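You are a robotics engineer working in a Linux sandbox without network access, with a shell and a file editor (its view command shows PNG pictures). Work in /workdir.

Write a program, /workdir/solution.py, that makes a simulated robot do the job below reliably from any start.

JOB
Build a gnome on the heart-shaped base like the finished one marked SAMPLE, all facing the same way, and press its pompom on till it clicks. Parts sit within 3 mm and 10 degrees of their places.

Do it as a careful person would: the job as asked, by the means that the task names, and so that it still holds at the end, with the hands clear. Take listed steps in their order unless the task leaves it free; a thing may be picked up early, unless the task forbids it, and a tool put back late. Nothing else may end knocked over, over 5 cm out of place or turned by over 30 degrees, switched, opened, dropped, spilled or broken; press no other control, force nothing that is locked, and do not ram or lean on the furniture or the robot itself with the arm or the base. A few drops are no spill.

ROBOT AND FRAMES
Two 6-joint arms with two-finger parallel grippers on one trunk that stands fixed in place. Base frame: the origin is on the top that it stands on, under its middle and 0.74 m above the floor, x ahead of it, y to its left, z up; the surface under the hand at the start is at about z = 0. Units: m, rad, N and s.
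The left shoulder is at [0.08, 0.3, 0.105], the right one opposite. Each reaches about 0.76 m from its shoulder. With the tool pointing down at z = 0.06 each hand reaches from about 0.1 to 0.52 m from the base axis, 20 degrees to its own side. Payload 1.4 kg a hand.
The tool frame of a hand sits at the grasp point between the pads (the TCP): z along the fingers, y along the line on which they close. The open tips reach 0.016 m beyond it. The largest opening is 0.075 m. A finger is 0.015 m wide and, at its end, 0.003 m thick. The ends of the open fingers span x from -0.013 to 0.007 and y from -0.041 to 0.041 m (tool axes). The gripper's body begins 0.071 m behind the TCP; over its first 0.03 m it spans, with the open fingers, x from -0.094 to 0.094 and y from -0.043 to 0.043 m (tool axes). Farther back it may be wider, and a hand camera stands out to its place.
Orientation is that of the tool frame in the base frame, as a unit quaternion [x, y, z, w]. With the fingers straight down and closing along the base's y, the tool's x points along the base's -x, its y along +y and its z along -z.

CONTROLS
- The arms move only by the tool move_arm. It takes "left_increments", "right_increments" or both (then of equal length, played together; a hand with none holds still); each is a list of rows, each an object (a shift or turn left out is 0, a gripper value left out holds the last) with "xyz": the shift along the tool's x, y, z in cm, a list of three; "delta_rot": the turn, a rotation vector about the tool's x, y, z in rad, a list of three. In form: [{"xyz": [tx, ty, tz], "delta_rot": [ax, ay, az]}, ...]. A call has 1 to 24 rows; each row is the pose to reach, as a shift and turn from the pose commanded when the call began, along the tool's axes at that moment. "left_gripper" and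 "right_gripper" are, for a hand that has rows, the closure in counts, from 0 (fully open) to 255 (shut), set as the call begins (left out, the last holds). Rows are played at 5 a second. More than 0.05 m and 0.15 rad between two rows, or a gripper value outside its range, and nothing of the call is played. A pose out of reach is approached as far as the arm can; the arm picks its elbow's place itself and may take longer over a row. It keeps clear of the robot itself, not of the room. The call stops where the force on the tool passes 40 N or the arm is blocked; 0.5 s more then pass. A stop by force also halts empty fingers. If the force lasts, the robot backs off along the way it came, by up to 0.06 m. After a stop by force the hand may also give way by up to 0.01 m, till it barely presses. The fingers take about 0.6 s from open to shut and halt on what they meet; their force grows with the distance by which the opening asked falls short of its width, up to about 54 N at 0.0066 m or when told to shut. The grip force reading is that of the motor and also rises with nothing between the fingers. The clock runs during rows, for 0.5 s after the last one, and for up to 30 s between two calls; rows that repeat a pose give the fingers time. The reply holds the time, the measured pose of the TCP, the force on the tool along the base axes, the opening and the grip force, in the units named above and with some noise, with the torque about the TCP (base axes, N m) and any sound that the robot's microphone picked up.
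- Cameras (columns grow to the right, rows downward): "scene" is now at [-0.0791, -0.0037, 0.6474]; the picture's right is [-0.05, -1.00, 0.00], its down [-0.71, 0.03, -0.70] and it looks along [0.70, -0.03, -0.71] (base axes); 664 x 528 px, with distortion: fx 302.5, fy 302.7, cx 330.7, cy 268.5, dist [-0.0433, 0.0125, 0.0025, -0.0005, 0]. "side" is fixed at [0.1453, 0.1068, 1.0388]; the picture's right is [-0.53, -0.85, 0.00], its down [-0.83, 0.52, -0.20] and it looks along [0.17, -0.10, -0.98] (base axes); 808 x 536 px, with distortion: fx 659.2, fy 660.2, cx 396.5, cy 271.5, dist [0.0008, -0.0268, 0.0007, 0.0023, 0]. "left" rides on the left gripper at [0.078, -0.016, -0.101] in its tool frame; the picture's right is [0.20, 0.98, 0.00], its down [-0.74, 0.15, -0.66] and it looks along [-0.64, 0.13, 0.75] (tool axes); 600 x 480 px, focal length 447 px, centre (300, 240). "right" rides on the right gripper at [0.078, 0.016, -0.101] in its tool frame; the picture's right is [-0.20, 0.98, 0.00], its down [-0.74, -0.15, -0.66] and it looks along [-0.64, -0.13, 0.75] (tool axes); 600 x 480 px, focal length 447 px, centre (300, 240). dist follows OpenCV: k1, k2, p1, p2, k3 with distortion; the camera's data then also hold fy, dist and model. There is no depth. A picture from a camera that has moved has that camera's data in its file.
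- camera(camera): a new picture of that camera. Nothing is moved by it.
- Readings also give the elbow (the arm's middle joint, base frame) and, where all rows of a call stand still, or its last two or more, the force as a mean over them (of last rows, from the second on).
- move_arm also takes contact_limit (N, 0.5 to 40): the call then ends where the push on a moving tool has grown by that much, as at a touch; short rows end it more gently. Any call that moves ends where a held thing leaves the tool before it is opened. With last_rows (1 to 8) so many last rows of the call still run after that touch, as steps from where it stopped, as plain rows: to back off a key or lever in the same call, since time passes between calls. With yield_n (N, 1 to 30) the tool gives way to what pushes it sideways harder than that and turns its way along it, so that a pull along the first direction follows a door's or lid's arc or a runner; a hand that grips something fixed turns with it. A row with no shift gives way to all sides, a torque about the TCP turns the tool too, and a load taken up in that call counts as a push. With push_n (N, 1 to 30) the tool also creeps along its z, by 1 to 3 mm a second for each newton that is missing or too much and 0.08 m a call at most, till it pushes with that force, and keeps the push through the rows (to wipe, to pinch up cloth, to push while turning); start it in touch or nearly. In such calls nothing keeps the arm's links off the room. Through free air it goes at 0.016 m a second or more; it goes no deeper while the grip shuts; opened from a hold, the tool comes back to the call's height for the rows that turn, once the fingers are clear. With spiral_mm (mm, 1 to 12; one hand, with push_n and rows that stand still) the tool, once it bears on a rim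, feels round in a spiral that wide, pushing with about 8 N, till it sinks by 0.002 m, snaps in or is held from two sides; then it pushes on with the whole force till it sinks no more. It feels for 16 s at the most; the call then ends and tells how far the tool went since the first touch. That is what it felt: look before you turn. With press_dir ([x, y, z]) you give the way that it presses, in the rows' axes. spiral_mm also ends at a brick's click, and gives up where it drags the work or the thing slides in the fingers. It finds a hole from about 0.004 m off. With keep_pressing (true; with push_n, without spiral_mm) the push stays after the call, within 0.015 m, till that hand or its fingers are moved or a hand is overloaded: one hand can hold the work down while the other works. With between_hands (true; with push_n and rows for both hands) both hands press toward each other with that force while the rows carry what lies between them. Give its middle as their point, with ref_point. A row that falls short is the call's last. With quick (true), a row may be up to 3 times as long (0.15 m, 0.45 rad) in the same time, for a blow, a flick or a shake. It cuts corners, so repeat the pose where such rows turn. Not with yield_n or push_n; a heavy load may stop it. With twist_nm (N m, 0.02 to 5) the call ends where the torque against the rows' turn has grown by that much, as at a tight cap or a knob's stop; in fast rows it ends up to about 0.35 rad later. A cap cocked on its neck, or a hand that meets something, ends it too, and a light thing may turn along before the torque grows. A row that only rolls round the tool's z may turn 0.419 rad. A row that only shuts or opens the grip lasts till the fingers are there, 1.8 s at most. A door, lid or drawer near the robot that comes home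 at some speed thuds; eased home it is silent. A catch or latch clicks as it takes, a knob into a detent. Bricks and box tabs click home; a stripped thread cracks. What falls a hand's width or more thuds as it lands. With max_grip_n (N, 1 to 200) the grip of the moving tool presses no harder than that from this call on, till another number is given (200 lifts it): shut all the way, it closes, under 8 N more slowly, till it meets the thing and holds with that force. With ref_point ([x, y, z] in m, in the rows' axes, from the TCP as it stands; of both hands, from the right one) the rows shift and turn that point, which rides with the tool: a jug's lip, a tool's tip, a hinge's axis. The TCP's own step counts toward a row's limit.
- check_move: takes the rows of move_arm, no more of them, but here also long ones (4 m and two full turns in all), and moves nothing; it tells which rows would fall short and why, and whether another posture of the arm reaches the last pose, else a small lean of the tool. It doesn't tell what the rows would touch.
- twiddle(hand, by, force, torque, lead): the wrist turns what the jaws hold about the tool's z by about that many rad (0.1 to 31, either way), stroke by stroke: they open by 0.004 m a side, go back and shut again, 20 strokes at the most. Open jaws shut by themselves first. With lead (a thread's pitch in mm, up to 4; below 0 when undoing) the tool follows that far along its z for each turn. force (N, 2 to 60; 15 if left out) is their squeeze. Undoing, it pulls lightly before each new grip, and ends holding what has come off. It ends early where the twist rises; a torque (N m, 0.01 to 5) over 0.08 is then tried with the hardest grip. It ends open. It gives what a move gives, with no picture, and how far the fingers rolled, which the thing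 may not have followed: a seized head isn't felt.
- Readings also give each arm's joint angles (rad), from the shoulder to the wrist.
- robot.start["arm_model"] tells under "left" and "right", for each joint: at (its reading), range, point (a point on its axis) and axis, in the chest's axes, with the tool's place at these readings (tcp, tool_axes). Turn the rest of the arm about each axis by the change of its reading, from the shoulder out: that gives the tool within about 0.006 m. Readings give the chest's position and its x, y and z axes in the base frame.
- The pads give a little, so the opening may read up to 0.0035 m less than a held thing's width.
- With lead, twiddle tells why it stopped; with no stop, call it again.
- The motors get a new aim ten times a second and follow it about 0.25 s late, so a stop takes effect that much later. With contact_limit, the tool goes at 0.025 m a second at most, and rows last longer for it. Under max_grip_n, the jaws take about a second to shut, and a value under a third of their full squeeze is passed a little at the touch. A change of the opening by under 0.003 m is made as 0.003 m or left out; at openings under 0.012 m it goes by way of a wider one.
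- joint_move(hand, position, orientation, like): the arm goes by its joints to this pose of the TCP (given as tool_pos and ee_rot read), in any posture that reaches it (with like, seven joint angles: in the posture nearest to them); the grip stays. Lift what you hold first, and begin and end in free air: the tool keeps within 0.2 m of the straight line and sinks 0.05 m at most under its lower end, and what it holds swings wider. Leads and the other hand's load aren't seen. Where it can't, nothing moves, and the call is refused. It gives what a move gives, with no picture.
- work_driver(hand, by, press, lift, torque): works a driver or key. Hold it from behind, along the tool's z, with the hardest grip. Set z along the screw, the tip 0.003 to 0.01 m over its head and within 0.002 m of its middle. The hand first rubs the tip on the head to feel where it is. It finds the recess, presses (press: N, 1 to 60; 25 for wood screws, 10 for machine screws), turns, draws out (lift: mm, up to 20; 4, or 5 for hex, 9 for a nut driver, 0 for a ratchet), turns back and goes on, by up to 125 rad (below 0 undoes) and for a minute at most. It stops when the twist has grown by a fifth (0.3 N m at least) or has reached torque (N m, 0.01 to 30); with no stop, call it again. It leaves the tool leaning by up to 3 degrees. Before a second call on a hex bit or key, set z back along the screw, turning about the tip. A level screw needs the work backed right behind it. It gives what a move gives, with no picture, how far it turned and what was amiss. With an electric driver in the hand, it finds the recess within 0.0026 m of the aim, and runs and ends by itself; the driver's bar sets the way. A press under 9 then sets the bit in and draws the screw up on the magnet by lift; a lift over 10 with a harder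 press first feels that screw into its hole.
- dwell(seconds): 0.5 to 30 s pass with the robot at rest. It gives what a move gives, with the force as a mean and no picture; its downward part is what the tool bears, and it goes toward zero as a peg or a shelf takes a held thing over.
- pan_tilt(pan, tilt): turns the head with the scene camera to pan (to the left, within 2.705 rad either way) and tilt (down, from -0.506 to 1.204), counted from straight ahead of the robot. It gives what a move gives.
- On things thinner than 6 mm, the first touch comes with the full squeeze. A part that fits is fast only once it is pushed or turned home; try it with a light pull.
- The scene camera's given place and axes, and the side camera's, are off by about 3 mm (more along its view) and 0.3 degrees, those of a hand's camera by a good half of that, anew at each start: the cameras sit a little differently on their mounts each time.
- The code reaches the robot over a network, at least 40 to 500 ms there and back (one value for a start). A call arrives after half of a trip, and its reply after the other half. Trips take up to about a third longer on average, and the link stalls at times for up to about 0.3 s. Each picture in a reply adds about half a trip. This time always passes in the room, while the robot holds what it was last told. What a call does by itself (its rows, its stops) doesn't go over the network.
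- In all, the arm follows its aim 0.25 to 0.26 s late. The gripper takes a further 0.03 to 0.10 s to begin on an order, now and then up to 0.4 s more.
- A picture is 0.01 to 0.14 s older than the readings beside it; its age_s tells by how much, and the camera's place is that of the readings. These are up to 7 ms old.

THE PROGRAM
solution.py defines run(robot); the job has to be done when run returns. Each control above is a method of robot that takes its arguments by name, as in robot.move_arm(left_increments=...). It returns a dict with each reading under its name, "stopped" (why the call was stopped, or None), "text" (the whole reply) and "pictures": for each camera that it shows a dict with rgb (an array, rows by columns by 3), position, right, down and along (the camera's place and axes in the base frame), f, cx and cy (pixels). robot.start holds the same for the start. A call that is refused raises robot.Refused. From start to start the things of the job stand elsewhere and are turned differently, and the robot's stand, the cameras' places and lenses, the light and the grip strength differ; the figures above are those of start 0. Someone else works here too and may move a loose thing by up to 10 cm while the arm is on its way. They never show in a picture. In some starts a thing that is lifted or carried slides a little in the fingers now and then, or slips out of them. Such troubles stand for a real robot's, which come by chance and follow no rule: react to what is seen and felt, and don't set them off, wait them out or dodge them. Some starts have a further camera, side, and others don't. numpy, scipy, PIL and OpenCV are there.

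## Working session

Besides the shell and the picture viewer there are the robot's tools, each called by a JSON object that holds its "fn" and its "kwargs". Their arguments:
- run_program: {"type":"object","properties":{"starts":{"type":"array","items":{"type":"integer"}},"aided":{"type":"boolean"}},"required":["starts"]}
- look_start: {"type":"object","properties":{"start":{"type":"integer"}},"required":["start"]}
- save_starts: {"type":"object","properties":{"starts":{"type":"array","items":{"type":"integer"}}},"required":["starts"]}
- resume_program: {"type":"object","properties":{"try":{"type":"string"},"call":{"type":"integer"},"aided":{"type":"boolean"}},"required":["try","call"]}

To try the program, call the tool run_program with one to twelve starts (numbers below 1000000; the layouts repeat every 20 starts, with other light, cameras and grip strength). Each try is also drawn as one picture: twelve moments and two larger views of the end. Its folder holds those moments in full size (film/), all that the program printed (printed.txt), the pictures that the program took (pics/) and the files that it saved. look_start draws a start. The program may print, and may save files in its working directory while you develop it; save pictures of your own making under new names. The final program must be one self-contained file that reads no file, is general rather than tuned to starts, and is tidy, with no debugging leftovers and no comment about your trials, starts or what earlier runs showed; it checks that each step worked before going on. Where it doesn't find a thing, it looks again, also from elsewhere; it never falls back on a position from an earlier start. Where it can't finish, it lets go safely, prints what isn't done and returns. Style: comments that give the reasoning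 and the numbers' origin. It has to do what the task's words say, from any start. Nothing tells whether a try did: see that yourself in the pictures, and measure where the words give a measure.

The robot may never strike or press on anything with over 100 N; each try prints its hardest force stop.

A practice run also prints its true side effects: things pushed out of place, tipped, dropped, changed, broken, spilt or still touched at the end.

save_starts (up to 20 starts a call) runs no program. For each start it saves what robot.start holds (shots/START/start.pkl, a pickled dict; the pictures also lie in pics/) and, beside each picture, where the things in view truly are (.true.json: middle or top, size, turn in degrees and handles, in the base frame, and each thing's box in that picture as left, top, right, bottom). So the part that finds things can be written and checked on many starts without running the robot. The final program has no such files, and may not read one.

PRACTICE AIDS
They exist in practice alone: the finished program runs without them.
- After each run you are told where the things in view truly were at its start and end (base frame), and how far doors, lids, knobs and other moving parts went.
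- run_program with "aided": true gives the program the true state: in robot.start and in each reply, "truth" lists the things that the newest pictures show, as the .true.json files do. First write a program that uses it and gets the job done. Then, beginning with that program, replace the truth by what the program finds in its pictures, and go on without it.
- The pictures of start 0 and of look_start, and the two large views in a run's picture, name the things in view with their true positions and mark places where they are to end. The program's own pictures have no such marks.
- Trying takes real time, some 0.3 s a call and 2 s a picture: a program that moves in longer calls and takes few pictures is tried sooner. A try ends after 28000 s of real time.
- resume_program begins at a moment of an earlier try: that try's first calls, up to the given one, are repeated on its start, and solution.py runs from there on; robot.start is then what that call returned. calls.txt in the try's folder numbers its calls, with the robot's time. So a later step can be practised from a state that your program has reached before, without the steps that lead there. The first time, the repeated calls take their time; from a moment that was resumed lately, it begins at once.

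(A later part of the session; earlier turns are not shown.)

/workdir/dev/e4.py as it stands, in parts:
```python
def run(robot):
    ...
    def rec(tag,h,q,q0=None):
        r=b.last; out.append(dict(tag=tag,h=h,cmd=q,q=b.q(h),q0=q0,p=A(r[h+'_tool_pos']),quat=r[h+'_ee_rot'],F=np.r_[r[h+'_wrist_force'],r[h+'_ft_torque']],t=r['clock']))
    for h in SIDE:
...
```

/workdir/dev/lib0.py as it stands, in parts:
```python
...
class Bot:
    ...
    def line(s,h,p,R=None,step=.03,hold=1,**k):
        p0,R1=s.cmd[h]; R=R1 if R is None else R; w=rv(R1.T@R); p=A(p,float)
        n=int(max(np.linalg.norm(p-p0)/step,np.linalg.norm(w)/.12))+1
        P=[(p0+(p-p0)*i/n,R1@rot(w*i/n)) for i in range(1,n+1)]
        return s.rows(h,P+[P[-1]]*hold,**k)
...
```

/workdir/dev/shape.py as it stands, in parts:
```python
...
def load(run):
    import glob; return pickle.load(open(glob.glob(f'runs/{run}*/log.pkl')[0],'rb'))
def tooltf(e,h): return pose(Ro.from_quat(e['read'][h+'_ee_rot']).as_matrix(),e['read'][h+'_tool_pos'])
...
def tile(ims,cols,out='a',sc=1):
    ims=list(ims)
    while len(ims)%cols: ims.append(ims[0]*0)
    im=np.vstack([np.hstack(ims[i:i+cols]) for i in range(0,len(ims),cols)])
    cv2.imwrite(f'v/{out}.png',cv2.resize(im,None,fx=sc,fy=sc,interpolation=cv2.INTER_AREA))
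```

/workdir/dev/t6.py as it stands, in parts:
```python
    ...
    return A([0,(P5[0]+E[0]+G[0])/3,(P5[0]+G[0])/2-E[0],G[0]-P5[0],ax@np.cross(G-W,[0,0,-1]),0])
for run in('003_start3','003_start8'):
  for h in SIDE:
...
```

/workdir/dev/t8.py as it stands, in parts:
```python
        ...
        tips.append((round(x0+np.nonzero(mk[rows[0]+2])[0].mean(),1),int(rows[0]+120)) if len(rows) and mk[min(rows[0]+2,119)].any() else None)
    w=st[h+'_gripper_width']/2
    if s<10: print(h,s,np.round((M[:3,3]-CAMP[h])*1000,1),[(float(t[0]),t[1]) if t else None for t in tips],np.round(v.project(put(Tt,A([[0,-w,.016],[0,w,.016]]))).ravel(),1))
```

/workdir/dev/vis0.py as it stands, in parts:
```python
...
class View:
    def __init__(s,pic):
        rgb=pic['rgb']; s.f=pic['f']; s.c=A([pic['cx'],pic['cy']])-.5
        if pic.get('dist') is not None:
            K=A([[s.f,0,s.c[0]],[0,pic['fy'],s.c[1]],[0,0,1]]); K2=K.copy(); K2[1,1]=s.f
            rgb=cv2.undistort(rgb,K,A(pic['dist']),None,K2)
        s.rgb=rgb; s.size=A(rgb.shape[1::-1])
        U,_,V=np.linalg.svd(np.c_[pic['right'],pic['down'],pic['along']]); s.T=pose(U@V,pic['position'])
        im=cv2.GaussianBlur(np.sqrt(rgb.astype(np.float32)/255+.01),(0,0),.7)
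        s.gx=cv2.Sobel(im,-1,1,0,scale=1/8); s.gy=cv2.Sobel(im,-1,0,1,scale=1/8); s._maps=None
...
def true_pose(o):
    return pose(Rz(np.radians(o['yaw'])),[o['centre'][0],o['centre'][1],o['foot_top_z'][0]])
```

```bash
mkdir -p /workdir/src; cd /workdir; cat > src/10_geometry.py <<'E'
import cv2
import numpy as np
from scipy.spatial import ConvexHull
from scipy.spatial.transform import Rotation

MM = 0.001
DEG = np.pi / 180
UP = np.array([0.0, 0.0, 1.0])


# ---------------------------------------------------------------- poses
# A pose is a 4 x 4 matrix. A twist is a shift of its origin and a turn about
# that origin, six numbers along the axes of the frame that the pose is given in.

def rot(v):
    return cv2.Rodrigues(np.array(v, float))[0]


def turn_of(R):
    return Rotation.from_matrix(R).as_rotvec()


def rot_x(a):
    c, s = np.cos(a), np.sin(a)
    return np.array([[1, 0, 0], [0, c, -s], [0, s, c]])


def rot_y(a):
    c, s = np.cos(a), np.sin(a)
    return np.array([[c, 0, s], [0, 1, 0], [-s, 0, c]])


def rot_z(a):
    c, s = np.cos(a), np.sin(a)
    return np.array([[c, -s, 0], [s, c, 0], [0, 0, 1]])


def pose(R=np.eye(3), p=(0, 0, 0)):
    T = np.eye(4)
    T[:3, :3], T[:3, 3] = R, p
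    return T


def standing(x, y, z, yaw=0.0):
    return pose(rot_z(yaw), (x, y, z))


def inv(T):
    return pose(T[:3, :3].T, -T[:3, :3].T @ T[:3, 3])


def put(T, points):
    return np.asarray(points) @ T[:3, :3].T + T[:3, 3]


def shifted(T, shift):
    return pose(T[:3, :3], T[:3, 3] + shift)


def nudged(T, twist):
    return pose(rot(twist[3:]) @ T[:3, :3], T[:3, 3] + twist[:3])


def twist_to(T, start):
    return np.r_[T[:3, 3] - start[:3, 3], turn_of(T[:3, :3] @ start[:3, :3].T)]


def carry(arm):
    """Matrix that takes a twist to a point lying `arm` from its origin."""
    M = np.eye(6)
    M[:3, 3:] = np.cross(np.eye(3), arm).T
    return M


def both(R):
    return np.kron(np.eye(2), R)


def yaw_of(T):
    return np.arctan2(T[1, 0] - T[0, 1], T[0, 0] + T[1, 1])


def tilt_of(T):
    return np.arccos(np.clip(T[2, 2], -1, 1))


def wrap(a, period=2 * np.pi):
    return (a + period / 2) % period - period / 2


def norm(v, axis=None):
    return np.linalg.norm(v, axis=axis)


def unit(v):
    return v / (norm(v) + 1e-12)


E
cat > src/20_kinematics.py <<'E'
# ---------------------------------------------------------------- arm kinematics
# Lengths and ranges are those of the robot's arm_model, read with the upper
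# arm upright and the tool pointing down. Its third joint is a dummy and left out.

SIDE = {"left": 1, "right": -1}
OTHER = {"left": "right", "right": "left"}
JOINT_MIN = np.array([-2.583, -1.535, 0.035, -1.535, 0.035, -2.059])
JOINT_MAX = np.array([3.019, 2.059, 3.054, 1.535, 3.106, 2.059])
SHOULDER = np.array([0.02, 0, 0.105])
UPPER_ARM = 0.264
FOREARM = np.array([0.245, 0, 0.06])
WRIST_DROP = 0.074
WRIST_TO_TCP = np.array([0.044, 0, 0.1663])
TOOL_DOWN = np.diag([-1.0, 1, -1])


def arm_foot(hand):
    return np.array([0.06, 0.3 * SIDE[hand], 0])


def attitude(azimuth, pitch):
    """Tool axes with the jaws closing level, the fingers leaning out of the vertical by `pitch`."""
    return rot_z(azimuth) @ rot_y(-pitch) @ TOOL_DOWN


def linkage(hand, q):
    """Tool pose, and a point on and the direction of each joint's axis."""
    s = SIDE[hand]
    plane = rot_z(-s * q[0])
    fore = q[1] + q[2] - np.pi / 2
    link = plane @ rot_y(fore + q[3] - np.pi / 2)
    shoulder = arm_foot(hand) + plane @ SHOULDER
    elbow = shoulder + plane @ rot_y(q[1])[:, 2] * UPPER_ARM
    wrist = elbow + plane @ rot_y(fore) @ FOREARM
    centre = wrist - link[:, 2] * WRIST_DROP
    flange = link @ rot_x(s * (q[4] - np.pi / 2))
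    R = flange @ rot_z(s * q[5]) @ TOOL_DOWN
    points = np.array([arm_foot(hand), shoulder, elbow, wrist, centre, centre])
    axes = np.array([-s * UP, plane[:, 1], plane[:, 1], plane[:, 1], s * link[:, 0], s * flange[:, 2]])
    return pose(R, centre + R @ WRIST_TO_TCP), points, axes


def forward(hand, q):
    return linkage(hand, q)[0]


def jacobian(hand, q):
    T, points, axes = linkage(hand, q)
    return np.vstack([np.cross(axes, T[:3, 3] - points).T, axes.T])


def inverse(hand, T, margin=None):
    """Elbow-up joint angles; with a margin, None unless all of them keep it to their limits."""
    s = SIDE[hand]
    centre = T[:3, 3] - T[:3, :3] @ WRIST_TO_TCP - arm_foot(hand)
    azimuth = np.arctan2(centre[1], centre[0])
    M = rot_z(-azimuth) @ T[:3, :3] @ TOOL_DOWN
    pitch = np.arctan2(M[0, 2], M[2, 2])
    side, roll = -np.arcsin(np.clip(M[1, 2], -1, 1)), np.arctan2(M[1, 0], M[1, 1])
    x = np.hypot(centre[0], centre[1]) - SHOULDER[0] + WRIST_DROP * np.sin(pitch)
    z = centre[2] - SHOULDER[2] + WRIST_DROP * np.cos(pitch)
    reach, length = np.hypot(x, z), norm(FOREARM)
    # A nearly stretched elbow turns much for a small step of the tool.
    if margin is not None and not 0.12 < reach < UPPER_ARM + length - 0.003 - 0.1 * margin:
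        return None
    cosine = (UPPER_ARM ** 2 + reach ** 2 - length ** 2) / (2 * UPPER_ARM * reach)
    upper = np.arctan2(x, z) - np.arccos(np.clip(cosine, -1, 1))
    fore = (np.arctan2(x - UPPER_ARM * np.sin(upper), z - UPPER_ARM * np.cos(upper))
            - np.arctan2(FOREARM[0], FOREARM[2]))
    q = np.array([-s * azimuth, upper, fore - upper + np.pi / 2, pitch - fore + np.pi / 2,
                  s * side + np.pi / 2, s * roll])
    if margin is not None and (np.any(q < JOINT_MIN + margin) or np.any(q > JOINT_MAX - margin)):
        return None
    return q


def weight_levers(hand, q):
    """Lever of the weight that hangs beyond each joint; the links bend in proportion to it."""
    T, points, axes = linkage(hand, q)
    masses = np.array([points[2], points[3], points[4] + 0.06 * T[:3, 2]])
    levers = np.zeros(6)
    for joint, first in ((1, 0), (2, 1), (3, 2), (4, 2)):
        levers[joint] = -axes[joint] @ np.cross(masses[first:].mean(0) - points[joint], UP)
    return levers


E
cat > src/30_solids.py <<'E'
# ---------------------------------------------------------------- shapes
# A model is a list of convex solids and flat marks. Both can tell which of
# their edges an eye sees, and a solid also which points it hides from that eye.

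class Solid:
    def __init__(self, points, drawn=True, crease=25 * DEG):
        points = np.asarray(points, float) * MM
        hull = ConvexHull(points)
        faces = hull.equations
        self.drawn = drawn
        self.planes = faces[np.unique(faces.round(5), axis=0, return_index=True)[1]]
        i, k = np.nonzero(hull.neighbors > np.arange(len(faces))[:, None])
        j = hull.neighbors[i, k]
        cosine = (faces[i, :3] * faces[j, :3]).sum(1)
        bent = cosine < 1 - 1e-7
        i, j, k = i[bent], j[bent], k[bent]
        self.a, self.b = points[hull.simplices[i, (k + 1) % 3]], points[hull.simplices[i, (k + 2) % 3]]
        self.normals = faces[i, :3], faces[j, :3]
        self.sharp = cosine[bent] < np.cos(crease)
        self.points = points[hull.vertices]
        self.middle = (points.min(0) + points.max(0)) / 2
        self.radius = norm(points - self.middle, 1).max()

    def edges(self, eye):
        one, two = (((eye - self.a) * n).sum(1) > 0 for n in self.normals)
        seen = (one ^ two) | (one & two & self.sharp)
        return self.a[seen], self.b[seen]

    def hides(self, points, eye, grow):
        way = eye - points
        t = np.clip(((self.middle - points) * way).sum(1) / (way * way).sum(1), 0, 1)
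        hidden = norm(points + t[:, None] * way - self.middle, 1) < self.radius + grow
        if hidden.any():
            height = points[hidden] @ self.planes[:, :3].T + self.planes[:, 3] - grow
            rate = way[hidden] @ self.planes[:, :3].T
            rate[abs(rate) < 1e-12] = 1e-12
            t = -height / rate
            hidden[hidden] = np.where(rate < 0, t, 0).max(1).clip(0) < np.where(rate > 0, t, 1).min(1)
        return hidden


class Mark:
    """A closed line on an upward face: the rim of a hole or of a plate."""
    drawn = True

    def __init__(self, points):
        self.points = self.a = np.asarray(points, float) * MM
        self.b = np.roll(self.a, 1, 0)
        self.middle = (self.a.min(0) + self.a.max(0)) / 2

    def edges(self, eye):
        count = len(self.a) if unit(eye - self.middle)[2] > 0.1 else 0
        return self.a[:count], self.b[:count]

    def hides(self, points, eye, grow):
        return np.zeros(len(points), bool)


def level(outline, z):
    return np.c_[outline, np.full(len(outline), z)]


def circle(radius, middle=(0, 0), corners=36):
    a = np.arange(corners) * 2 * np.pi / corners
    return np.c_[np.cos(a), np.sin(a)] * radius + middle


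def rectangle(width, depth, middle=(0, 0)):
    return np.array([[1, 1], [-1, 1], [-1, -1], [1, -1]]) * [width / 2, depth / 2] + middle


def mirrored(half):
    half = np.asarray(half, float)
    return np.vstack([half, half[half[:, 0] > 0][::-1] * [-1, 1]])


def loft(sections, **options):
    return Solid(np.vstack([level(outline, z) for outline, z in sections]), **options)


def prism(outline, bottom, top, **options):
    return loft([(outline, bottom), (outline, top)], **options)


def lathe(profile, **options):
    return loft([(circle(radius), z) for radius, z in profile], **options)


def ball(radius, height, lowest=-88 * DEG):
    return lathe([(radius * np.cos(a), height + radius * np.sin(a))
                  for a in np.linspace(lowest, 88 * DEG, 17)], crease=90 * DEG)


E
cat > src/50_edges.py <<'E'
# ---------------------------------------------------------------- edges in pictures

class Picture:
    """A camera's picture without distortion, with its colour gradients."""

    def __init__(self, data):
        self.f = data["f"]
        self.centre = np.array([data["cx"], data["cy"]]) - 0.5
        self.rgb = np.ascontiguousarray(data["rgb"])
        if data.get("dist") is not None:
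            lens, square = (np.array([[self.f, 0, self.centre[0]], [0, fy, self.centre[1]], [0, 0, 1]])
                            for fy in (data["fy"], self.f))
            self.rgb = cv2.undistort(self.rgb, lens, np.array(data["dist"]), None, square)
        self.size = np.array(self.rgb.shape[1::-1])
        u, _, v = np.linalg.svd(np.c_[data["right"], data["down"], data["along"]])
        self.told = pose(u @ v, data["position"])
        # The root brings out edges between dark things, such as shoes and fingers.
        smooth = cv2.GaussianBlur(np.sqrt(self.rgb.astype(np.float32) / 255 + 0.01), (0, 0), 0.7)
        self.gx = cv2.Sobel(smooth, -1, 1, 0, scale=1 / 8)
        self.gy = cv2.Sobel(smooth, -1, 0, 1, scale=1 / 8)
        self._nearness = None

    def project(self, eye, points):
        local = (points - eye[:3, 3]) @ eye[:3, :3]
        return local[..., :2] / np.maximum(local[..., 2:], MM) * self.f + self.centre

    def inside(self, pixels, border=4):
        return np.all((pixels > border) & (pixels < self.size - 1 - border), -1)

    def slope(self, eye, points, normals):
        """Pixels that each point's image moves along its normal, per metre of each axis."""
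        local = (points - eye[:3, 3]) @ eye[:3, :3]
        along = -(normals * local[:, :2]).sum(1) / local[:, 2]
        return np.c_[normals, along] * (self.f / local[:, 2:]) @ eye[:3, :3].T

    def nearness(self):
        """For 12 directions, a map that falls from 1 with the distance to an edge facing that way."""
        if self._nearness is None:
            xx, yy, xy = ((a * b).sum(2) for a, b in ((self.gx, self.gx), (self.gy, self.gy), (self.gx, self.gy)))
            angle, strength = 0.5 * np.arctan2(2 * xy, xx - yy), np.sqrt(np.hypot(xx - yy, 2 * xy))
            y, x = np.indices(angle.shape, np.float32)
            ridge = strength > 0.012
            for sign in (1, -1):
                ridge &= strength >= cv2.remap(strength, x + sign * np.cos(angle), y + sign * np.sin(angle),
                                               cv2.INTER_LINEAR)
            self._nearness = np.array([
                np.exp(-cv2.distanceTransform(np.uint8(~ridge | (abs(np.cos(angle - k * np.pi / 12)) < 0.955)),
                                              cv2.DIST_L2, 3).clip(0, 60) / 2.5) for k in range(12)])
        return self._nearness

    def slide(self, pixels, normals, reach):
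        """Mean nearness of an outline to edges, for every shift up to `reach` pixels."""
        facing = np.round(np.arctan2(normals[:, 1], normals[:, 0]) * 12 / np.pi).astype(int) % 12
        # Beyond the border the outline gets what it would get by chance.
        padded = {k: np.pad(self.nearness()[k], reach, constant_values=0.2) for k in set(facing)}
        width = 2 * reach + 1
        total = np.zeros((width, width), np.float32)
        for (u, v), k in zip(np.round(pixels).astype(int), facing):
            total += padded[k][v:v + width, u:u + width]
        return total / len(pixels)

    def probe(self, pixels, normals, spread):
        """Offset along each normal to the likeliest edge within `spread` pixels, and trust in it (0 to 1)."""
        reach = np.ceil(2.5 * spread + 1)
        steps = np.arange(-reach, reach + 0.1, 0.5)
        tangents = normals @ [[0, -1], [1, 0]]
        gx = gy = 0
        for aside in (-1.5, 0, 1.5):
            grid = np.float32((pixels + aside * tangents)[:, None] + steps[:, None] * normals[:, None])
            gx = gx + cv2.remap(self.gx, grid, None, cv2.INTER_LINEAR) / 3
            gy = gy + cv2.remap(self.gy, grid, None, cv2.INTER_LINEAR) / 3
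        across, along = (norm(gx * d[:, 0, None, None] + gy * d[:, 1, None, None], 2) for d in (normals, tangents))
        before, peak, after = across[:, :-2], across[:, 1:-1], across[:, 2:]
        is_edge = (peak > before) & (peak >= after) & (along[:, 1:-1] < 0.5 * peak)
        offset = is_edge * (steps[1:-1] + 0.25 * (after - before) / np.maximum(2 * peak - before - after, 1e-9))
        # 0.015 a pixel is some three times the gradient of the cameras' grain.
        trust = (is_edge * peak ** 2 / (peak ** 2 + 0.015 ** 2) * np.sqrt(peak / (across.max(1)[:, None] + 1e-9))
                 * np.exp(-0.5 * (offset / spread) ** 2))
        best = np.arange(len(pixels)), trust.argmax(1)
        return offset[best], trust[best]


def hidden(points, eye, screens):
    """Which points the screens, each (model, pose, margin), hide from the eye."""
    covered = np.zeros(len(points), bool)
    for model, T, margin in screens:
        back = inv(T)
        local, local_eye = put(back, points), put(back, eye[:3, 3])
        for piece in model:
            covered |= piece.hides(local, local_eye, margin)
    return covered


def outline(picture, eye, model, T, screens=(), spacing=3.0):
    """Points on the visible edges of a model: in the room, in the picture, and their outward normals there."""
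    local_eye = put(inv(T), eye[:3, 3])
    found = [np.zeros((0, 10))]
    for index, piece in enumerate(model):
        a, b = piece.edges(local_eye) if piece.drawn else ((), ())
        if len(a):
            lengths = norm(picture.project(eye, put(T, a)) - picture.project(eye, put(T, b)), 1).clip(0, 1500)
            ends = np.cumsum(lengths)
            marks = np.arange(spacing / 2, ends[-1], spacing)
            k = np.searchsorted(ends, marks)
            way = (b - a)[k]
            found.append(np.c_[a[k] + way * ((ends[k] - marks) / lengths[k])[:, None], way / norm(way, 1)[:, None],
                               np.tile(piece.middle, (len(k), 1)), np.full(len(k), index)])
    found = np.vstack(found)
    points = put(T, found[:, :3])
    found = found[picture.inside(picture.project(eye, points)) & ((points - eye[:3, 3]) @ eye[:3, 2] > 0.02)]
    covered = hidden(put(T, found[:, :3]), eye, screens)
    for index, piece in enumerate(model):
        covered |= piece.hides(found[:, :3], local_eye, 0.1 * MM) & (found[:, 9] != index)
    found = found[~covered]
    pixels, ahead, middles = (picture.project(eye, put(T, p))
                              for p in (found[:, :3], found[:, :3] + 0.1 * MM * found[:, 3:6], found[:, 6:9]))
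    normals = (ahead - pixels) @ [[0, 1], [-1, 0]]
    normals /= norm(normals, 1)[:, None] + 1e-12
    normals[(normals * (pixels - middles)).sum(1) < 0] *= -1
    return put(T, found[:, :3]), pixels, normals, found[:, 9].astype(int)


E
cat > dev/shape2.py <<'E'
import glob,pickle,json,time
for f in sorted(glob.glob('src/[1-5]*.py')): exec(open(f).read())
np.set_printoptions(precision=3,suppress=True,linewidth=170)
A=np.array
def load(run): return pickle.load(open(glob.glob(f'runs/{run}*/log.pkl')[0],'rb'))
def truth(r):
    t=r['truth']; t=t['things'] if isinstance(t,dict) else t
    return {o['name']:o for o in t}
def true_pose(o): return standing(o['centre'][0],o['centre'][1],o['foot_top_z'][0],o['yaw']*DEG)
def tooltf(read,h): return pose(Rotation.from_quat(read[h+'_ee_rot']).as_matrix(),read[h+'_tool_pos'])
def tile(ims,cols,out='a',sc=1):
    ims=list(ims)
    while len(ims)%cols: ims.append(ims[0]*0)
    im=np.vstack([np.hstack(ims[i:i+cols]) for i in range(0,len(ims),cols)])
    cv2.imwrite(f'v/{out}.png',cv2.resize(im,None,fx=sc,fy=sc,interpolation=cv2.INTER_AREA))
def draw(v,C,items,others=(),z=2,flip=True):
    im=cv2.resize(v.rgb[...,::-1],None,fx=z,fy=z,interpolation=cv2.INTER_CUBIC)
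    for i,(m,T) in enumerate(items):
        W,uv,n,I=outline(v,C,m,T,list(others)+[(a,b,1e-4) for j,(a,b) in enumerate(items) if j!=i])
        if not len(W): continue
        d,w=v.probe(uv,n,1.2)
        for p,ww in zip((uv+.5)*z-.5,w): cv2.circle(im,tuple(np.round(p*8).astype(int)),8,(0,200,0) if ww>.3 else (255,0,255),-1,cv2.LINE_AA,3)
    return im[::-1,::-1].copy() if flip else im
def snap_cam(D,its,reach):
    v,C=D['v'],D['C']; o=[outline(v,C,m,T,D.get('occ',lambda C:[])(C)) for m,T in its]; uv=np.vstack([a[1] for a in o]); n=np.vstack([a[2] for a in o])
    S=v.slide(uv,n,reach); y,x=np.unravel_index(S.argmax(),S.shape); v._nearness=None
    a,b=[C[:3,:3]@unit(np.r_[(uv.mean(0)+s-v.centre)/v.f,1]) for s in (0,A([x,y])-reach)]
    D['C']=nudged(C,np.r_[0,0,0,np.cross(b,a)]); return A([x,y])-reach,S.max()
def fit_shape(build,par,free,data,sigs=(3,2,1.5,1,1,1),pw=.3):
    p0=dict(par)
    for sg in sigs:
        n=len(free); H=np.eye(n)*pw; g=pw*A([p0[k]-par[k] for k in free],float); back=[]; tot=[]
        I0=build(par); Ip=[build({**par,k:par[k]+.02}) for k in free]
        for D in data:
            v,C=D['v'],D['C']; Js=[];ds=[];ws=[]
            its=D['pick'](I0); itp=[D['pick'](P) for P in Ip]
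            for i,(m,T) in enumerate(its):
                ot=D.get('occ',lambda C:[])(C)+[(a,b,1e-4) for j,(a,b) in enumerate(its) if j!=i]
                W,uv,nn,I=outline(v,C,m,T,ot)
                if not len(W): continue
                d,w=v.probe(uv,nn,sg); G=v.slope(C,W,nn); Jc=-np.c_[G,np.cross(W-C[:3,3],G)]
                def dist(m2,T2):
                    out=np.zeros(len(W)); eye=put(inv(T2),C[:3,3])
                    for k in set(I):
                        if m2[k].points.shape==m[k].points.shape and np.array_equal(m2[k].points,m[k].points) and np.array_equal(T,T2): continue
                        a,b=m2[k].edges(eye); sel=I==k
                        if not len(a): continue
                        a=v.project(C,put(T2,a)); b=v.project(C,put(T2,b)); ab=b-a; p=uv[sel][:,None]
                        t=np.clip(((p-a)*ab).sum(2)/((ab*ab).sum(1)+1e-12),0,1); q=a+t[...,None]*ab-p
                        j=(q*q).sum(2).argmin(1); out[sel]=(q[np.arange(len(j)),j]*nn[sel]).sum(1)
                    return out
                Jp=np.stack([np.clip(dist(*P[i])/.02,-12,12) for P in itp],1) if n else np.zeros((len(W),0))
                Js.append(np.c_[Jp,Jc]); ds.append(d); ws.append(w)
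            J=np.vstack(Js);d=np.concatenate(ds);w=np.concatenate(ws); tot.append((w.mean(),np.sqrt((w*d*d).sum()/w.sum()))); D['q']=w.mean()
            w=w/max(1,sg*.7)**2; prior=D['prior']
            M=J.T@(J*w[:,None]); r=J.T@(w*d); P=np.diag([1/prior[0]**2]*3+[1/prior[1]**2]*3)
            Ci=np.linalg.inv(M[n:,n:]+P); rc=r[n:]-P@twist_to(C,D['C0'])
            H+=M[:n,:n]-M[:n,n:]@Ci@M[n:,:n]; g+=r[:n]-M[:n,n:]@Ci@rc; back.append((Ci,rc,M[n:,:n]))
        dp=np.linalg.solve(H,g) if n else np.zeros(0)
        for k,x in zip(free,dp): par[k]+=x
        for D,(Ci,rc,B) in zip(data,back): D['C']=nudged(D['C'],Ci@(rc-B@dp))
    print(np.mean(tot,0),{k:round(float(par[k]),2) for k in free})
    if n: print('weak',{k:s for k,s in zip(free,np.round(np.sqrt(np.diag(np.linalg.inv(H))),2).tolist()) if s>.25})
    return par
E
cat > dev/t9.py <<'E'
# calibrate arms of starts 3 and 8 from the base views; store a function-free record
exec(open('dev/shape2.py').read())
from scipy.optimize import least_squares
cams=pickle.load(open('dev/cams.pkl','rb')); out={}
def true_tool(h,T,x):
    q=inverse(h,T); return forward(h,q+x[:6]+x[6:12]*weight_levers(h,q))
for run in('003_start3','003_start8'):
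  for h in SIDE:
    cs=[c for c in cams if c['run']==run and c['cam']==h]; TT=[tooltf(c['read'],h) for c in cs]
    def res(x):
        o=[]
        for c,T in zip(cs,TT):
            U=true_tool(h,T,x)@inv(T)@c['T']@pose(rot(x[15:18]),x[12:15]); P=pose(p=c['B'][:3,3]+[0,0,.06]); C=shifted(c['C'],[0,0,.0017])
            o.append(twist_to(U@inv(C)@P,P)/A([.001]*3+[.002]*3))
        return np.r_[np.ravel(o),x[:6]/.05,x[6:12]/.05,x[12:15]/.0015,x[15:]/.003]
    out[run[-1],h]=least_squares(res,np.zeros(18),loss='soft_l1').x; print(out[run[-1],h])
pickle.dump(out,open('dev/cal.pkl','wb'))
E
python3 dev/t9.py
cat > dev/t10.py <<'E'
exec(open('dev/shape2.py').read())
cal=pickle.load(open('dev/cal.pkl','rb'))
def true_tool(h,T,x):
    q=inverse(h,T); return forward(h,q+x[:6]+x[6:12]*weight_levers(h,q))
def true_cam(s,e,v):
    h=e['cam']; x=cal[s,h]; T=tooltf(e['read'],h); return true_tool(h,T,x)@inv(T)@v.told@pose(rot(x[15:18]),x[12:15])
if __name__=='__main__' and 'NOMAIN' not in globals():
    # rectify observer views onto the plane of the near finger
    ims=[]
    for s in '38':
      for e in load('003_start'+s):
        if e['tag']!='hand' or e['cam']=='scene': continue
        v=Picture(e['pic']); C=true_cam(s,e,v); o=OTHER[e['cam']]; T=true_tool(o,tooltf(e['read'],o),cal[s,o]); w=e['read'][o+'_gripper_width']
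        ey=put(inv(T),C[:3,3])
        if abs(unit(ey-[-.02,0,-.03])[1])<.85: continue
        z,x=np.mgrid[-150:30:.4,-110:110:.4]/1000
        uv=v.project(C,put(T,np.stack([x,np.full(x.shape,np.sign(ey[1])*(w/2+.002)),z],-1))).astype(np.float32)
        im=cv2.remap((255*(v.rgb/255.)**.6).astype(np.uint8),uv,None,cv2.INTER_CUBIC)[...,::-1].copy()
        for k in range(-100,101,20): cv2.line(im,(int((k+110)*2.5),0),(int((k+110)*2.5),450),(0,0,255) if k==0 else (200,150,0),1)
        for k in range(-140,30,20): cv2.line(im,(0,int((k+150)*2.5)),(550,int((k+150)*2.5)),(0,0,255) if k==0 else (200,150,0),1)
        ims.append(im); print(s,e['cam'],ey,w)
    tile([ims[0],ims[2],ims[3]],3)
E
python3 dev/t10.py
```

```text
[-0.002  0.016 -0.017  0.019  0.014  0.004 -0.    -0.004  0.024  0.004 -0.003 -0.     0.001  0.     0.    -0.003  0.005  0.002]
[ 0.015  0.003 -0.002 -0.015  0.013 -0.07  -0.     0.002  0.011  0.023 -0.003 -0.     0.001 -0.    -0.001 -0.003 -0.004 -0.006]
[ 0.023 -0.026  0.018 -0.037 -0.001 -0.001 -0.     0.044  0.01   0.045  0.023 -0.    -0.004 -0.001 -0.001 -0.     0.003  0.007]
[ 0.019  0.014 -0.017  0.006  0.029 -0.03   0.     0.001  0.053  0.039 -0.032  0.     0.002  0.001  0.001 -0.001 -0.004 -0.01 ]
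3 right [-0.137 -0.25  -0.058] 0.0751
3 right [-0.007 -0.236 -0.17 ] 0.0751
3 right [-0.139 -0.246  0.014] 0.0751
3 right [-0.143 -0.236 -0.085] 0.0
3 left [-0.035  0.247 -0.16 ] 0.0751
3 left [-0.16   0.24   0.012] 0.0751
8 right [-0.134 -0.234 -0.039] 0.0749
8 right [-0.008 -0.233 -0.151] 0.0749
8 right [-0.134 -0.232  0.021] 0.0749
8 right [-0.136 -0.229 -0.076] 0.0
8 left [-0.15   0.246 -0.051] 0.0749
8 left [-0.021  0.243 -0.17 ] 0.0749
8 left [-0.149  0.25  -0.004] 0.0749
8 left [-0.142  0.241 -0.092] 0.0
```

View /workdir/v/a.png

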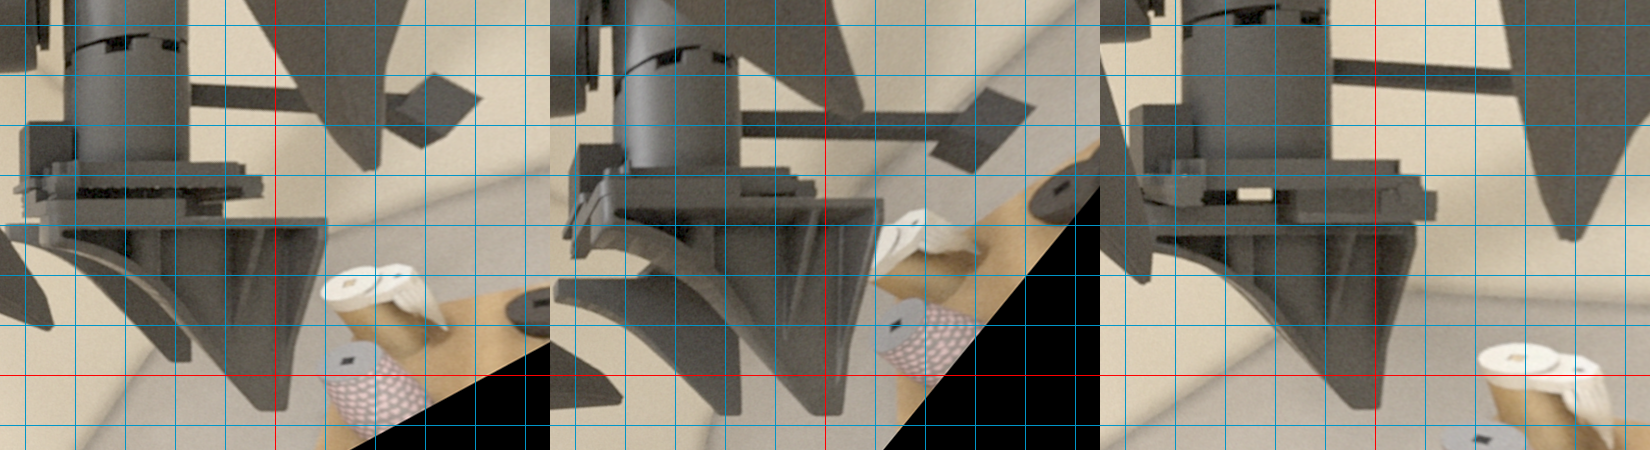

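```bash
cd /workdir; cat > dev/t11.py <<'E'
NOMAIN=1
exec(open('dev/t10.py').read())
def sec(p,k): return [[p['a'+k],p['g'+k]],[p['b'+k],p['g'+k]],[p['d'+k],p['t'+k]],[p['c'+k],p['u'+k]]]
def fing(p):
    out=[]
    for s in(1,-1):
        S={k:A(sec(p,k))*[1,s] for k in '0123'}
        out.append([loft([(S['0'],p['z0']),(S['1'],p['z1'])],crease=80*DEG*9),loft([(S['1'],p['z1']),(S['2'],p['z2'])],crease=3),loft([(S['2'],p['z2']),(S['3'],-36)],crease=3),loft([(A([[-49,0],[14,0],[18,16],[-49,16]])*[1,s],-35),(A([[-90,0],[16,0],[20,25],[-90,25]])*[1,s],-70)],drawn=False)])
    return out
par=dict(z0=15.5,z1=8,z2=-6,a0=-6,b0=5,c0=-6,d0=5,t0=2.5,u0=2.5,g0=0,a1=-12,b1=6,c1=-12,d1=6,t1=3.5,u1=3.5,g1=0,a2=-23,b2=8,c2=-23,d2=8,t2=5,u2=5,g2=0,a3=-49,b3=13,c3=-49,d3=14,t3=15,u3=15,g3=0)
def tied(p):
    p=dict(p)
    for k in '0123': p['c'+k]=p['a'+k]; p['u'+k]=p['t'+k]; p['d'+k]=p['b'+k]
    return fing(p)
def picker(T,w): return lambda F:[(F[0],T@pose(p=[0,w/2,0])),(F[1],T@pose(p=[0,-w/2,0]))]
F0=tied(par); data=[]
for s in '38':
    for e in load('003_start'+s):
        if e['cam']=='scene' or e['tag']=='base': continue
        v=Picture(e['pic']); h=e['cam']
        if e['tag']=='hand':
            C=true_cam(s,e,v); o=OTHER[h]; T=true_tool(o,tooltf(e['read'],o),cal[s,o]); w=e['read'][o+'_gripper_width']
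            own=inv(v.told)@tooltf(e['read'],h); ww=e['read'][h+'_gripper_width']
            D=dict(v=v,C=C,C0=C,prior=(.0015,.004),pick=picker(T,w),occ=lambda C,own=own,ww=ww:[(m,U,.003) for m,U in picker(C@own,ww)(F0)],tag='o')
        else:
            D=dict(v=v,C=v.told,C0=v.told,prior=(.0015,.003),pick=picker(tooltf(e['read'],h),e['read'][h+'_gripper_width']),tag='w')
        data.append(D)
for s in range(20):
    st=pickle.load(open(f'shots/{s}/start.pkl','rb'))
    for h in SIDE:
        v=Picture(st['pictures'][h]); data.append(dict(v=v,C=v.told,C0=v.told,prior=(.0012,.002),pick=picker(tooltf(st,h),st[h+'_gripper_width']),tag='s'))
free=['z0','z1','z2']+[a+k for k in '0123' for a in 'abtg']
fit_shape(tied,par,free,data,sigs=(8,6,5,4,3,2,1.5,1,1,1))
F=tied(par)
for t in 'ows': print(t,np.round([D['q'] for D in data if D['tag']==t],2))
print(np.std([twist_to(pose(),inv(D['C0'])@D['C']) for D in data if D['tag']=='s'],0)*1000,np.mean([twist_to(pose(),inv(D['C0'])@D['C']) for D in data if D['tag']=='s'],0)*1000)
w=[D for D in data if D['tag']=='w']; o=[D for D in data if D['tag']=='o']
tile([draw(D['v'],D['C'],D['pick'](F),D.get('occ',lambda C:[])(D['C']))[100:700,200:1000] for D in (w[0],w[9],o[7],o[8])],2,sc=.9)
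E
time python3 dev/t11.py
```

```text
[0.881 0.255] {'z0': 15.02, 'z1': 2.38, 'z2': -11.66, 'a0': -5.06, 'b0': 5.71, 't0': 2.7, 'g0': -0.02, 'a1': -16.66, 'b1': 5.93, 't1': 4.84, 'g1': -0.02, 'a2': -29.16, 'b2': 5.77, 't2': 7.44, 'g2': 0.73, 'a3': -52.19, 'b3': 5.83, 't3': 17.48, 'g3': 2.5}
weak {'z1': 0.29, 'a1': 0.27}
o [0.84 0.7  0.94 0.81 0.66 0.73 0.85 0.72 0.85 0.77 0.69 0.75 0.86 0.71 0.88 0.8  0.69 0.77 0.81 0.74 0.86 0.74 0.68 0.77]
w [0.95 0.88 0.95 0.95 0.96 0.6  0.93 0.92 0.89 0.87 0.85 0.89 0.93 0.88 0.88 0.93 0.92 0.95 0.58 0.92 0.92 0.93 0.92 0.94 0.92 0.94 0.92 0.88 0.95 0.96 0.95 0.63 0.89
 0.89 0.9  0.93 0.92 0.88 0.91 0.91 0.91 0.94 0.95 0.95 0.62 0.92 0.93 0.95 0.95 0.95 0.92 0.93]
s [0.93 0.9  0.94 0.9  0.92 0.92 0.93 0.91 0.93 0.95 0.94 0.9  0.91 0.93 0.94 0.91 0.93 0.9  0.92 0.94 0.93 0.89 0.94 0.88 0.9  0.93 0.91 0.92 0.93 0.94 0.94 0.94 0.93
 0.93 0.93 0.93 0.94 0.93 0.92 0.88]
[1.242 1.008 2.309 0.856 0.706 1.993] [ 0.491  0.05   0.505 -0.028 -0.322 -0.182]
real	0m12.089s
user	0m11.404s
sys	0m0.867s
```

View /workdir/v/a.png

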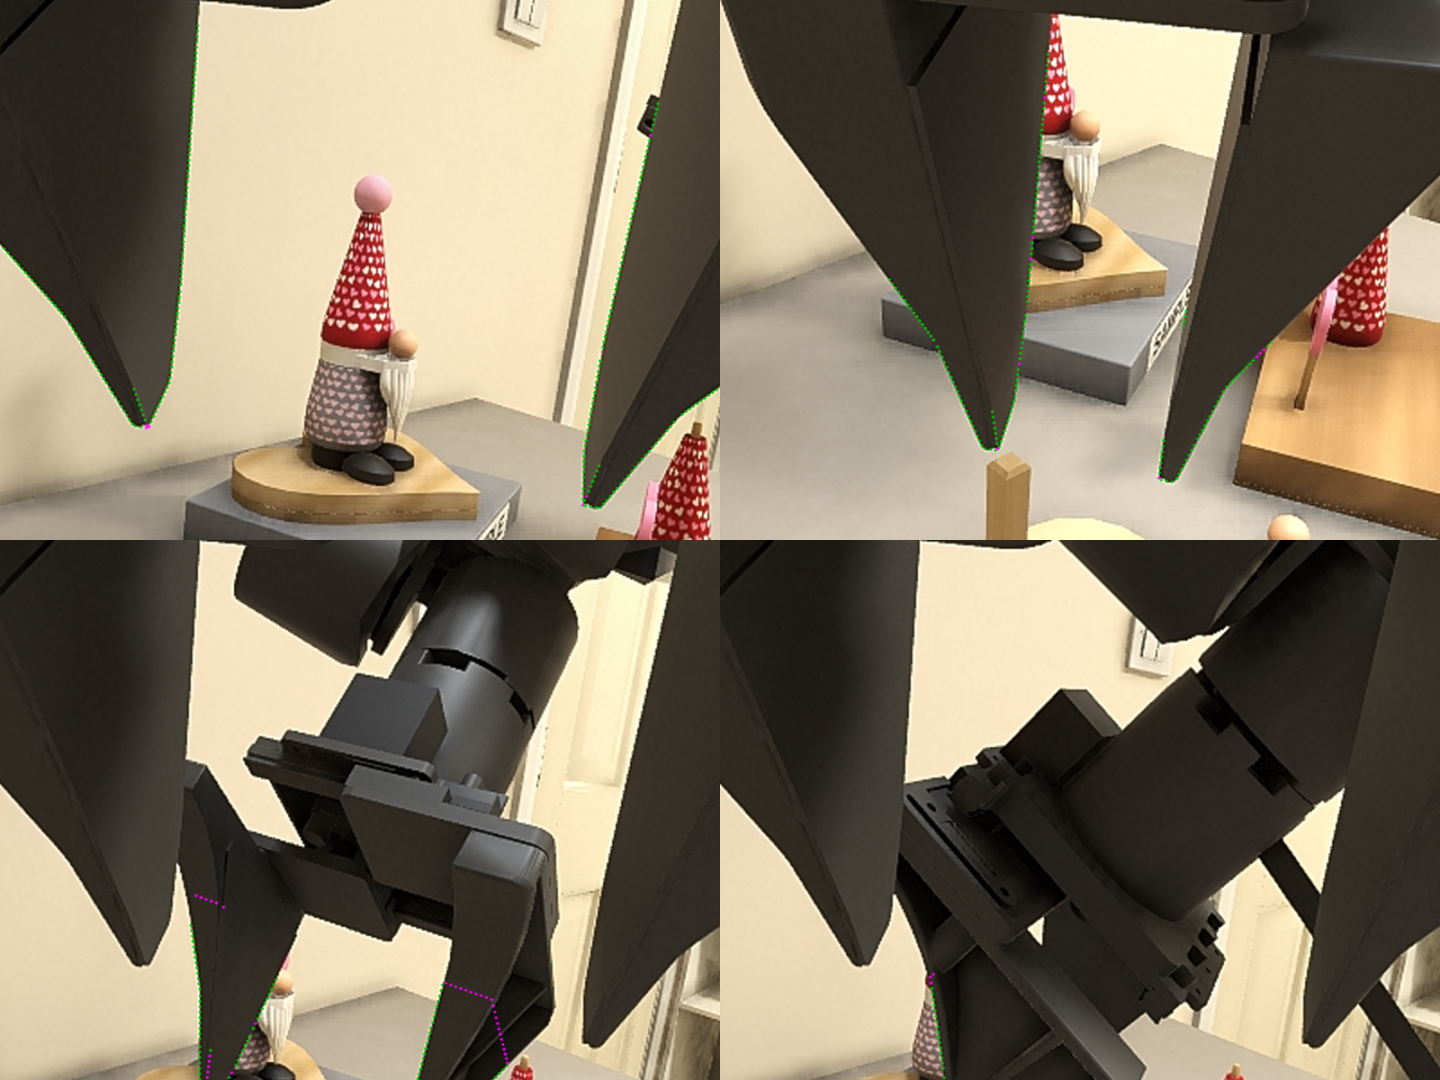

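```bash
cd /workdir
cat > dev/t12.py <<'E'
NOMAIN=1
exec(open('dev/t10.py').read())
def fingers(w):
    S=[(15,-5.06,5.71,0,2.7),(2.4,-16.66,5.93,0,4.84),(-11.66,-29.16,5.77,.73,7.44),(-36,-52.2,5.83,2.5,17.5),(-62,-90,7,2.5,28)]
    return [loft([(A([[a,g+w*500],[b,g+w*500],[b,t+w*500],[a,t+w*500]])*[1,s],z) for z,a,b,g,t in S[i:i+2]]) for i in range(4) for s in(1,-1)]+[prism(rectangle(115,130,(-35,0)),-90,-58)]
def own_occ(e,v):
    own=inv(v.told)@tooltf(e['read'],e['cam']); F=fingers(e['read'][e['cam']+'_gripper_width'])
    return lambda C:[(F,C@own,.003)]
def toe(p,s):
    R=rot_z(s*p['ta']*DEG)[:2,:2]
    return loft([((circle(1,corners=24)*[p['tw'],p['tl']]*k)@R.T+[s*p['tx'],p['ty']],z) for k,z in [(p['k0']/10,0),(1,p['z1']),(p['k2']/10,p['z1']+.35*(p['z3']-p['z1'])),(p['k3']/10,p['z1']+.7*(p['z3']-p['z1'])),(.45,p['z1']+.9*(p['z3']-p['z1'])),(.1,p['z3'])]],crease=3)
def parts(p):
    shoes=[lathe([(p['sr'],0),(p['sr'],p['sh'])]),Mark(level(rectangle(p['hs'],p['hs']),p['sh'])),toe(p,1),toe(p,-1)]
    body=[lathe([(p[f'br{i}'],z) for i,z in enumerate((0,5,11,20,32,44))]+[(p['br6'],p['bh'])],crease=40*DEG),Mark(level(rectangle(p['hb'],p['hb']),p['bh']))]
    ledge=mirrored([[p['l0'],p['m0']],[p['l1'],p['m1']],[p['l2'],p['m2']]])
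    beard=[lathe([(p['cr'],0),(p['cr'],p['ch'])]),Mark(level(rectangle(p['hc'],p['hc']),p['ch'])),prism(ledge,p['lb'],p['lt']),Mark(level(circle(p['nr'],(0,p['ny']),16),p['lt'])),
           Solid([[s*x,y,z] for s in(1,-1) for x,y,z in [(22,-22,0),(22,-22,-12),(18,-34,0),(16,-34,-14),(6,-42,0),(5,-42,-20),(1,-36,-45),(8,-28,-25)]],drawn=False)]
    stand=[lathe([(p['str'],0),(p['str'],p['sth']-15.2)])]
    board=[Mark(level(rectangle(190,200),15)),Mark(level(circle(p['nb'],(45,-55),16),15))]
    P=lambda x,y,z,a=0:standing(x*MM,y*MM,z*MM,a*DEG)
    return [(board,pose()),(shoes,P(p['sx'],p['sy'],15)),(body,P(p['bx'],p['by'],15)),(beard,P(p['cx'],p['cy'],p['sth'])),(stand,P(p['cx'],p['cy'],15))]
par=dict(sr=18,sh=16,hs=10,ta=18,tw=11,tl=19,tx=15,ty=-29,k0=9.5,z1=5,k2=9.3,k3=7.2,z3=14,sx=-45,sy=-33,
 br0=24,br1=26.5,br2=27.5,br3=27,br4=25.5,br5=23,br6=20.5,bh=55,hb=10,bx=45,by=50,
 cr=21,ch=12,hc=10,l0=20,m0=-5,l1=19,m1=-30,l2=8,m2=-43,lb=0,lt=8,nr=2.8,ny=-33,cx=-45,cy=61,sth=69,nb=2.8); par['str']=18
if 'NOFIT' not in globals():
  data=[]
  for e in load('002'):
    if e['cam']!='left' or 'base' in e['tag']: continue
    B=true_pose(truth(e)['beard board']); v=Picture(e['pic']); C=true_cam('3',e,v)
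    D=dict(v=v,C=C,C0=C,prior=(.002,.005),pick=lambda I:[(m,B@T) for m,T in I],occ=own_occ(e,v)); data.append(D)
  free=[k for k in par if k not in('m0','sh','bh')]
  fit_shape(parts,par,['sx','sy','bx','by','cx','cy','sr','cr'],data,sigs=(6,5,4,3))
  fit_shape(parts,par,free,data,sigs=(5,4,3,3,2,2,1.5,1.5,1,1,1))
  pickle.dump(par,open('dev/par_left.pkl','wb'))
  I=parts(par)
  tile([draw(D['v'],D['C'],D['pick'](I),D['occ'](D['C']))[380:,200:1000] for D in (data[1],data[3],data[5],data[9])],2)
E
time python3 dev/t12.py
```

```text
[0.713 1.477] {'sx': -44.32, 'sy': -33.74, 'bx': 45.79, 'by': 50.67, 'cx': -43.39, 'cy': 61.11, 'sr': 19.89, 'cr': 22.56}
weak {}
[0.812 0.311] {'sr': 20.07, 'hs': 10.0, 'ta': 10.32, 'tw': 12.47, 'tl': 19.4, 'tx': 15.52, 'ty': -27.04, 'k0': 8.71, 'z1': 2.94, 'k2': 9.69, 'k3': 6.86, 'z3': 19.66, 'sx': -45.05, 'sy': -34.86, 'br0': 23.4, 'br1': 27.63, 'br2': 27.84, 'br3': 27.5, 'br4': 25.76, 'br5': 23.0, 'br6': 22.02, 'hb': 10.0, 'bx': 45.14, 'by': 50.32, 'cr': 22.56, 'ch': 12.07, 'hc': 10.0, 'l0': 20.11, 'l1': 19.12, 'm1': -29.66, 'l2': 7.97, 'm2': -42.11, 'lb': 0.48, 'lt': 8.37, 'nr': 2.8, 'ny': -33.0, 'cx': -45.0, 'cy': 60.37, 'sth': 69.03, 'nb': 3.5, 'str': 21.92}
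weak {'hs': 1.83, 'ta': 0.28, 'z3': 0.57, 'br5': 1.83, 'hb': 1.83, 'hc': 1.83, 'nr': 1.83, 'ny': 1.83}
real	0m7.075s
user	0m10.504s
sys	0m0.084s
```

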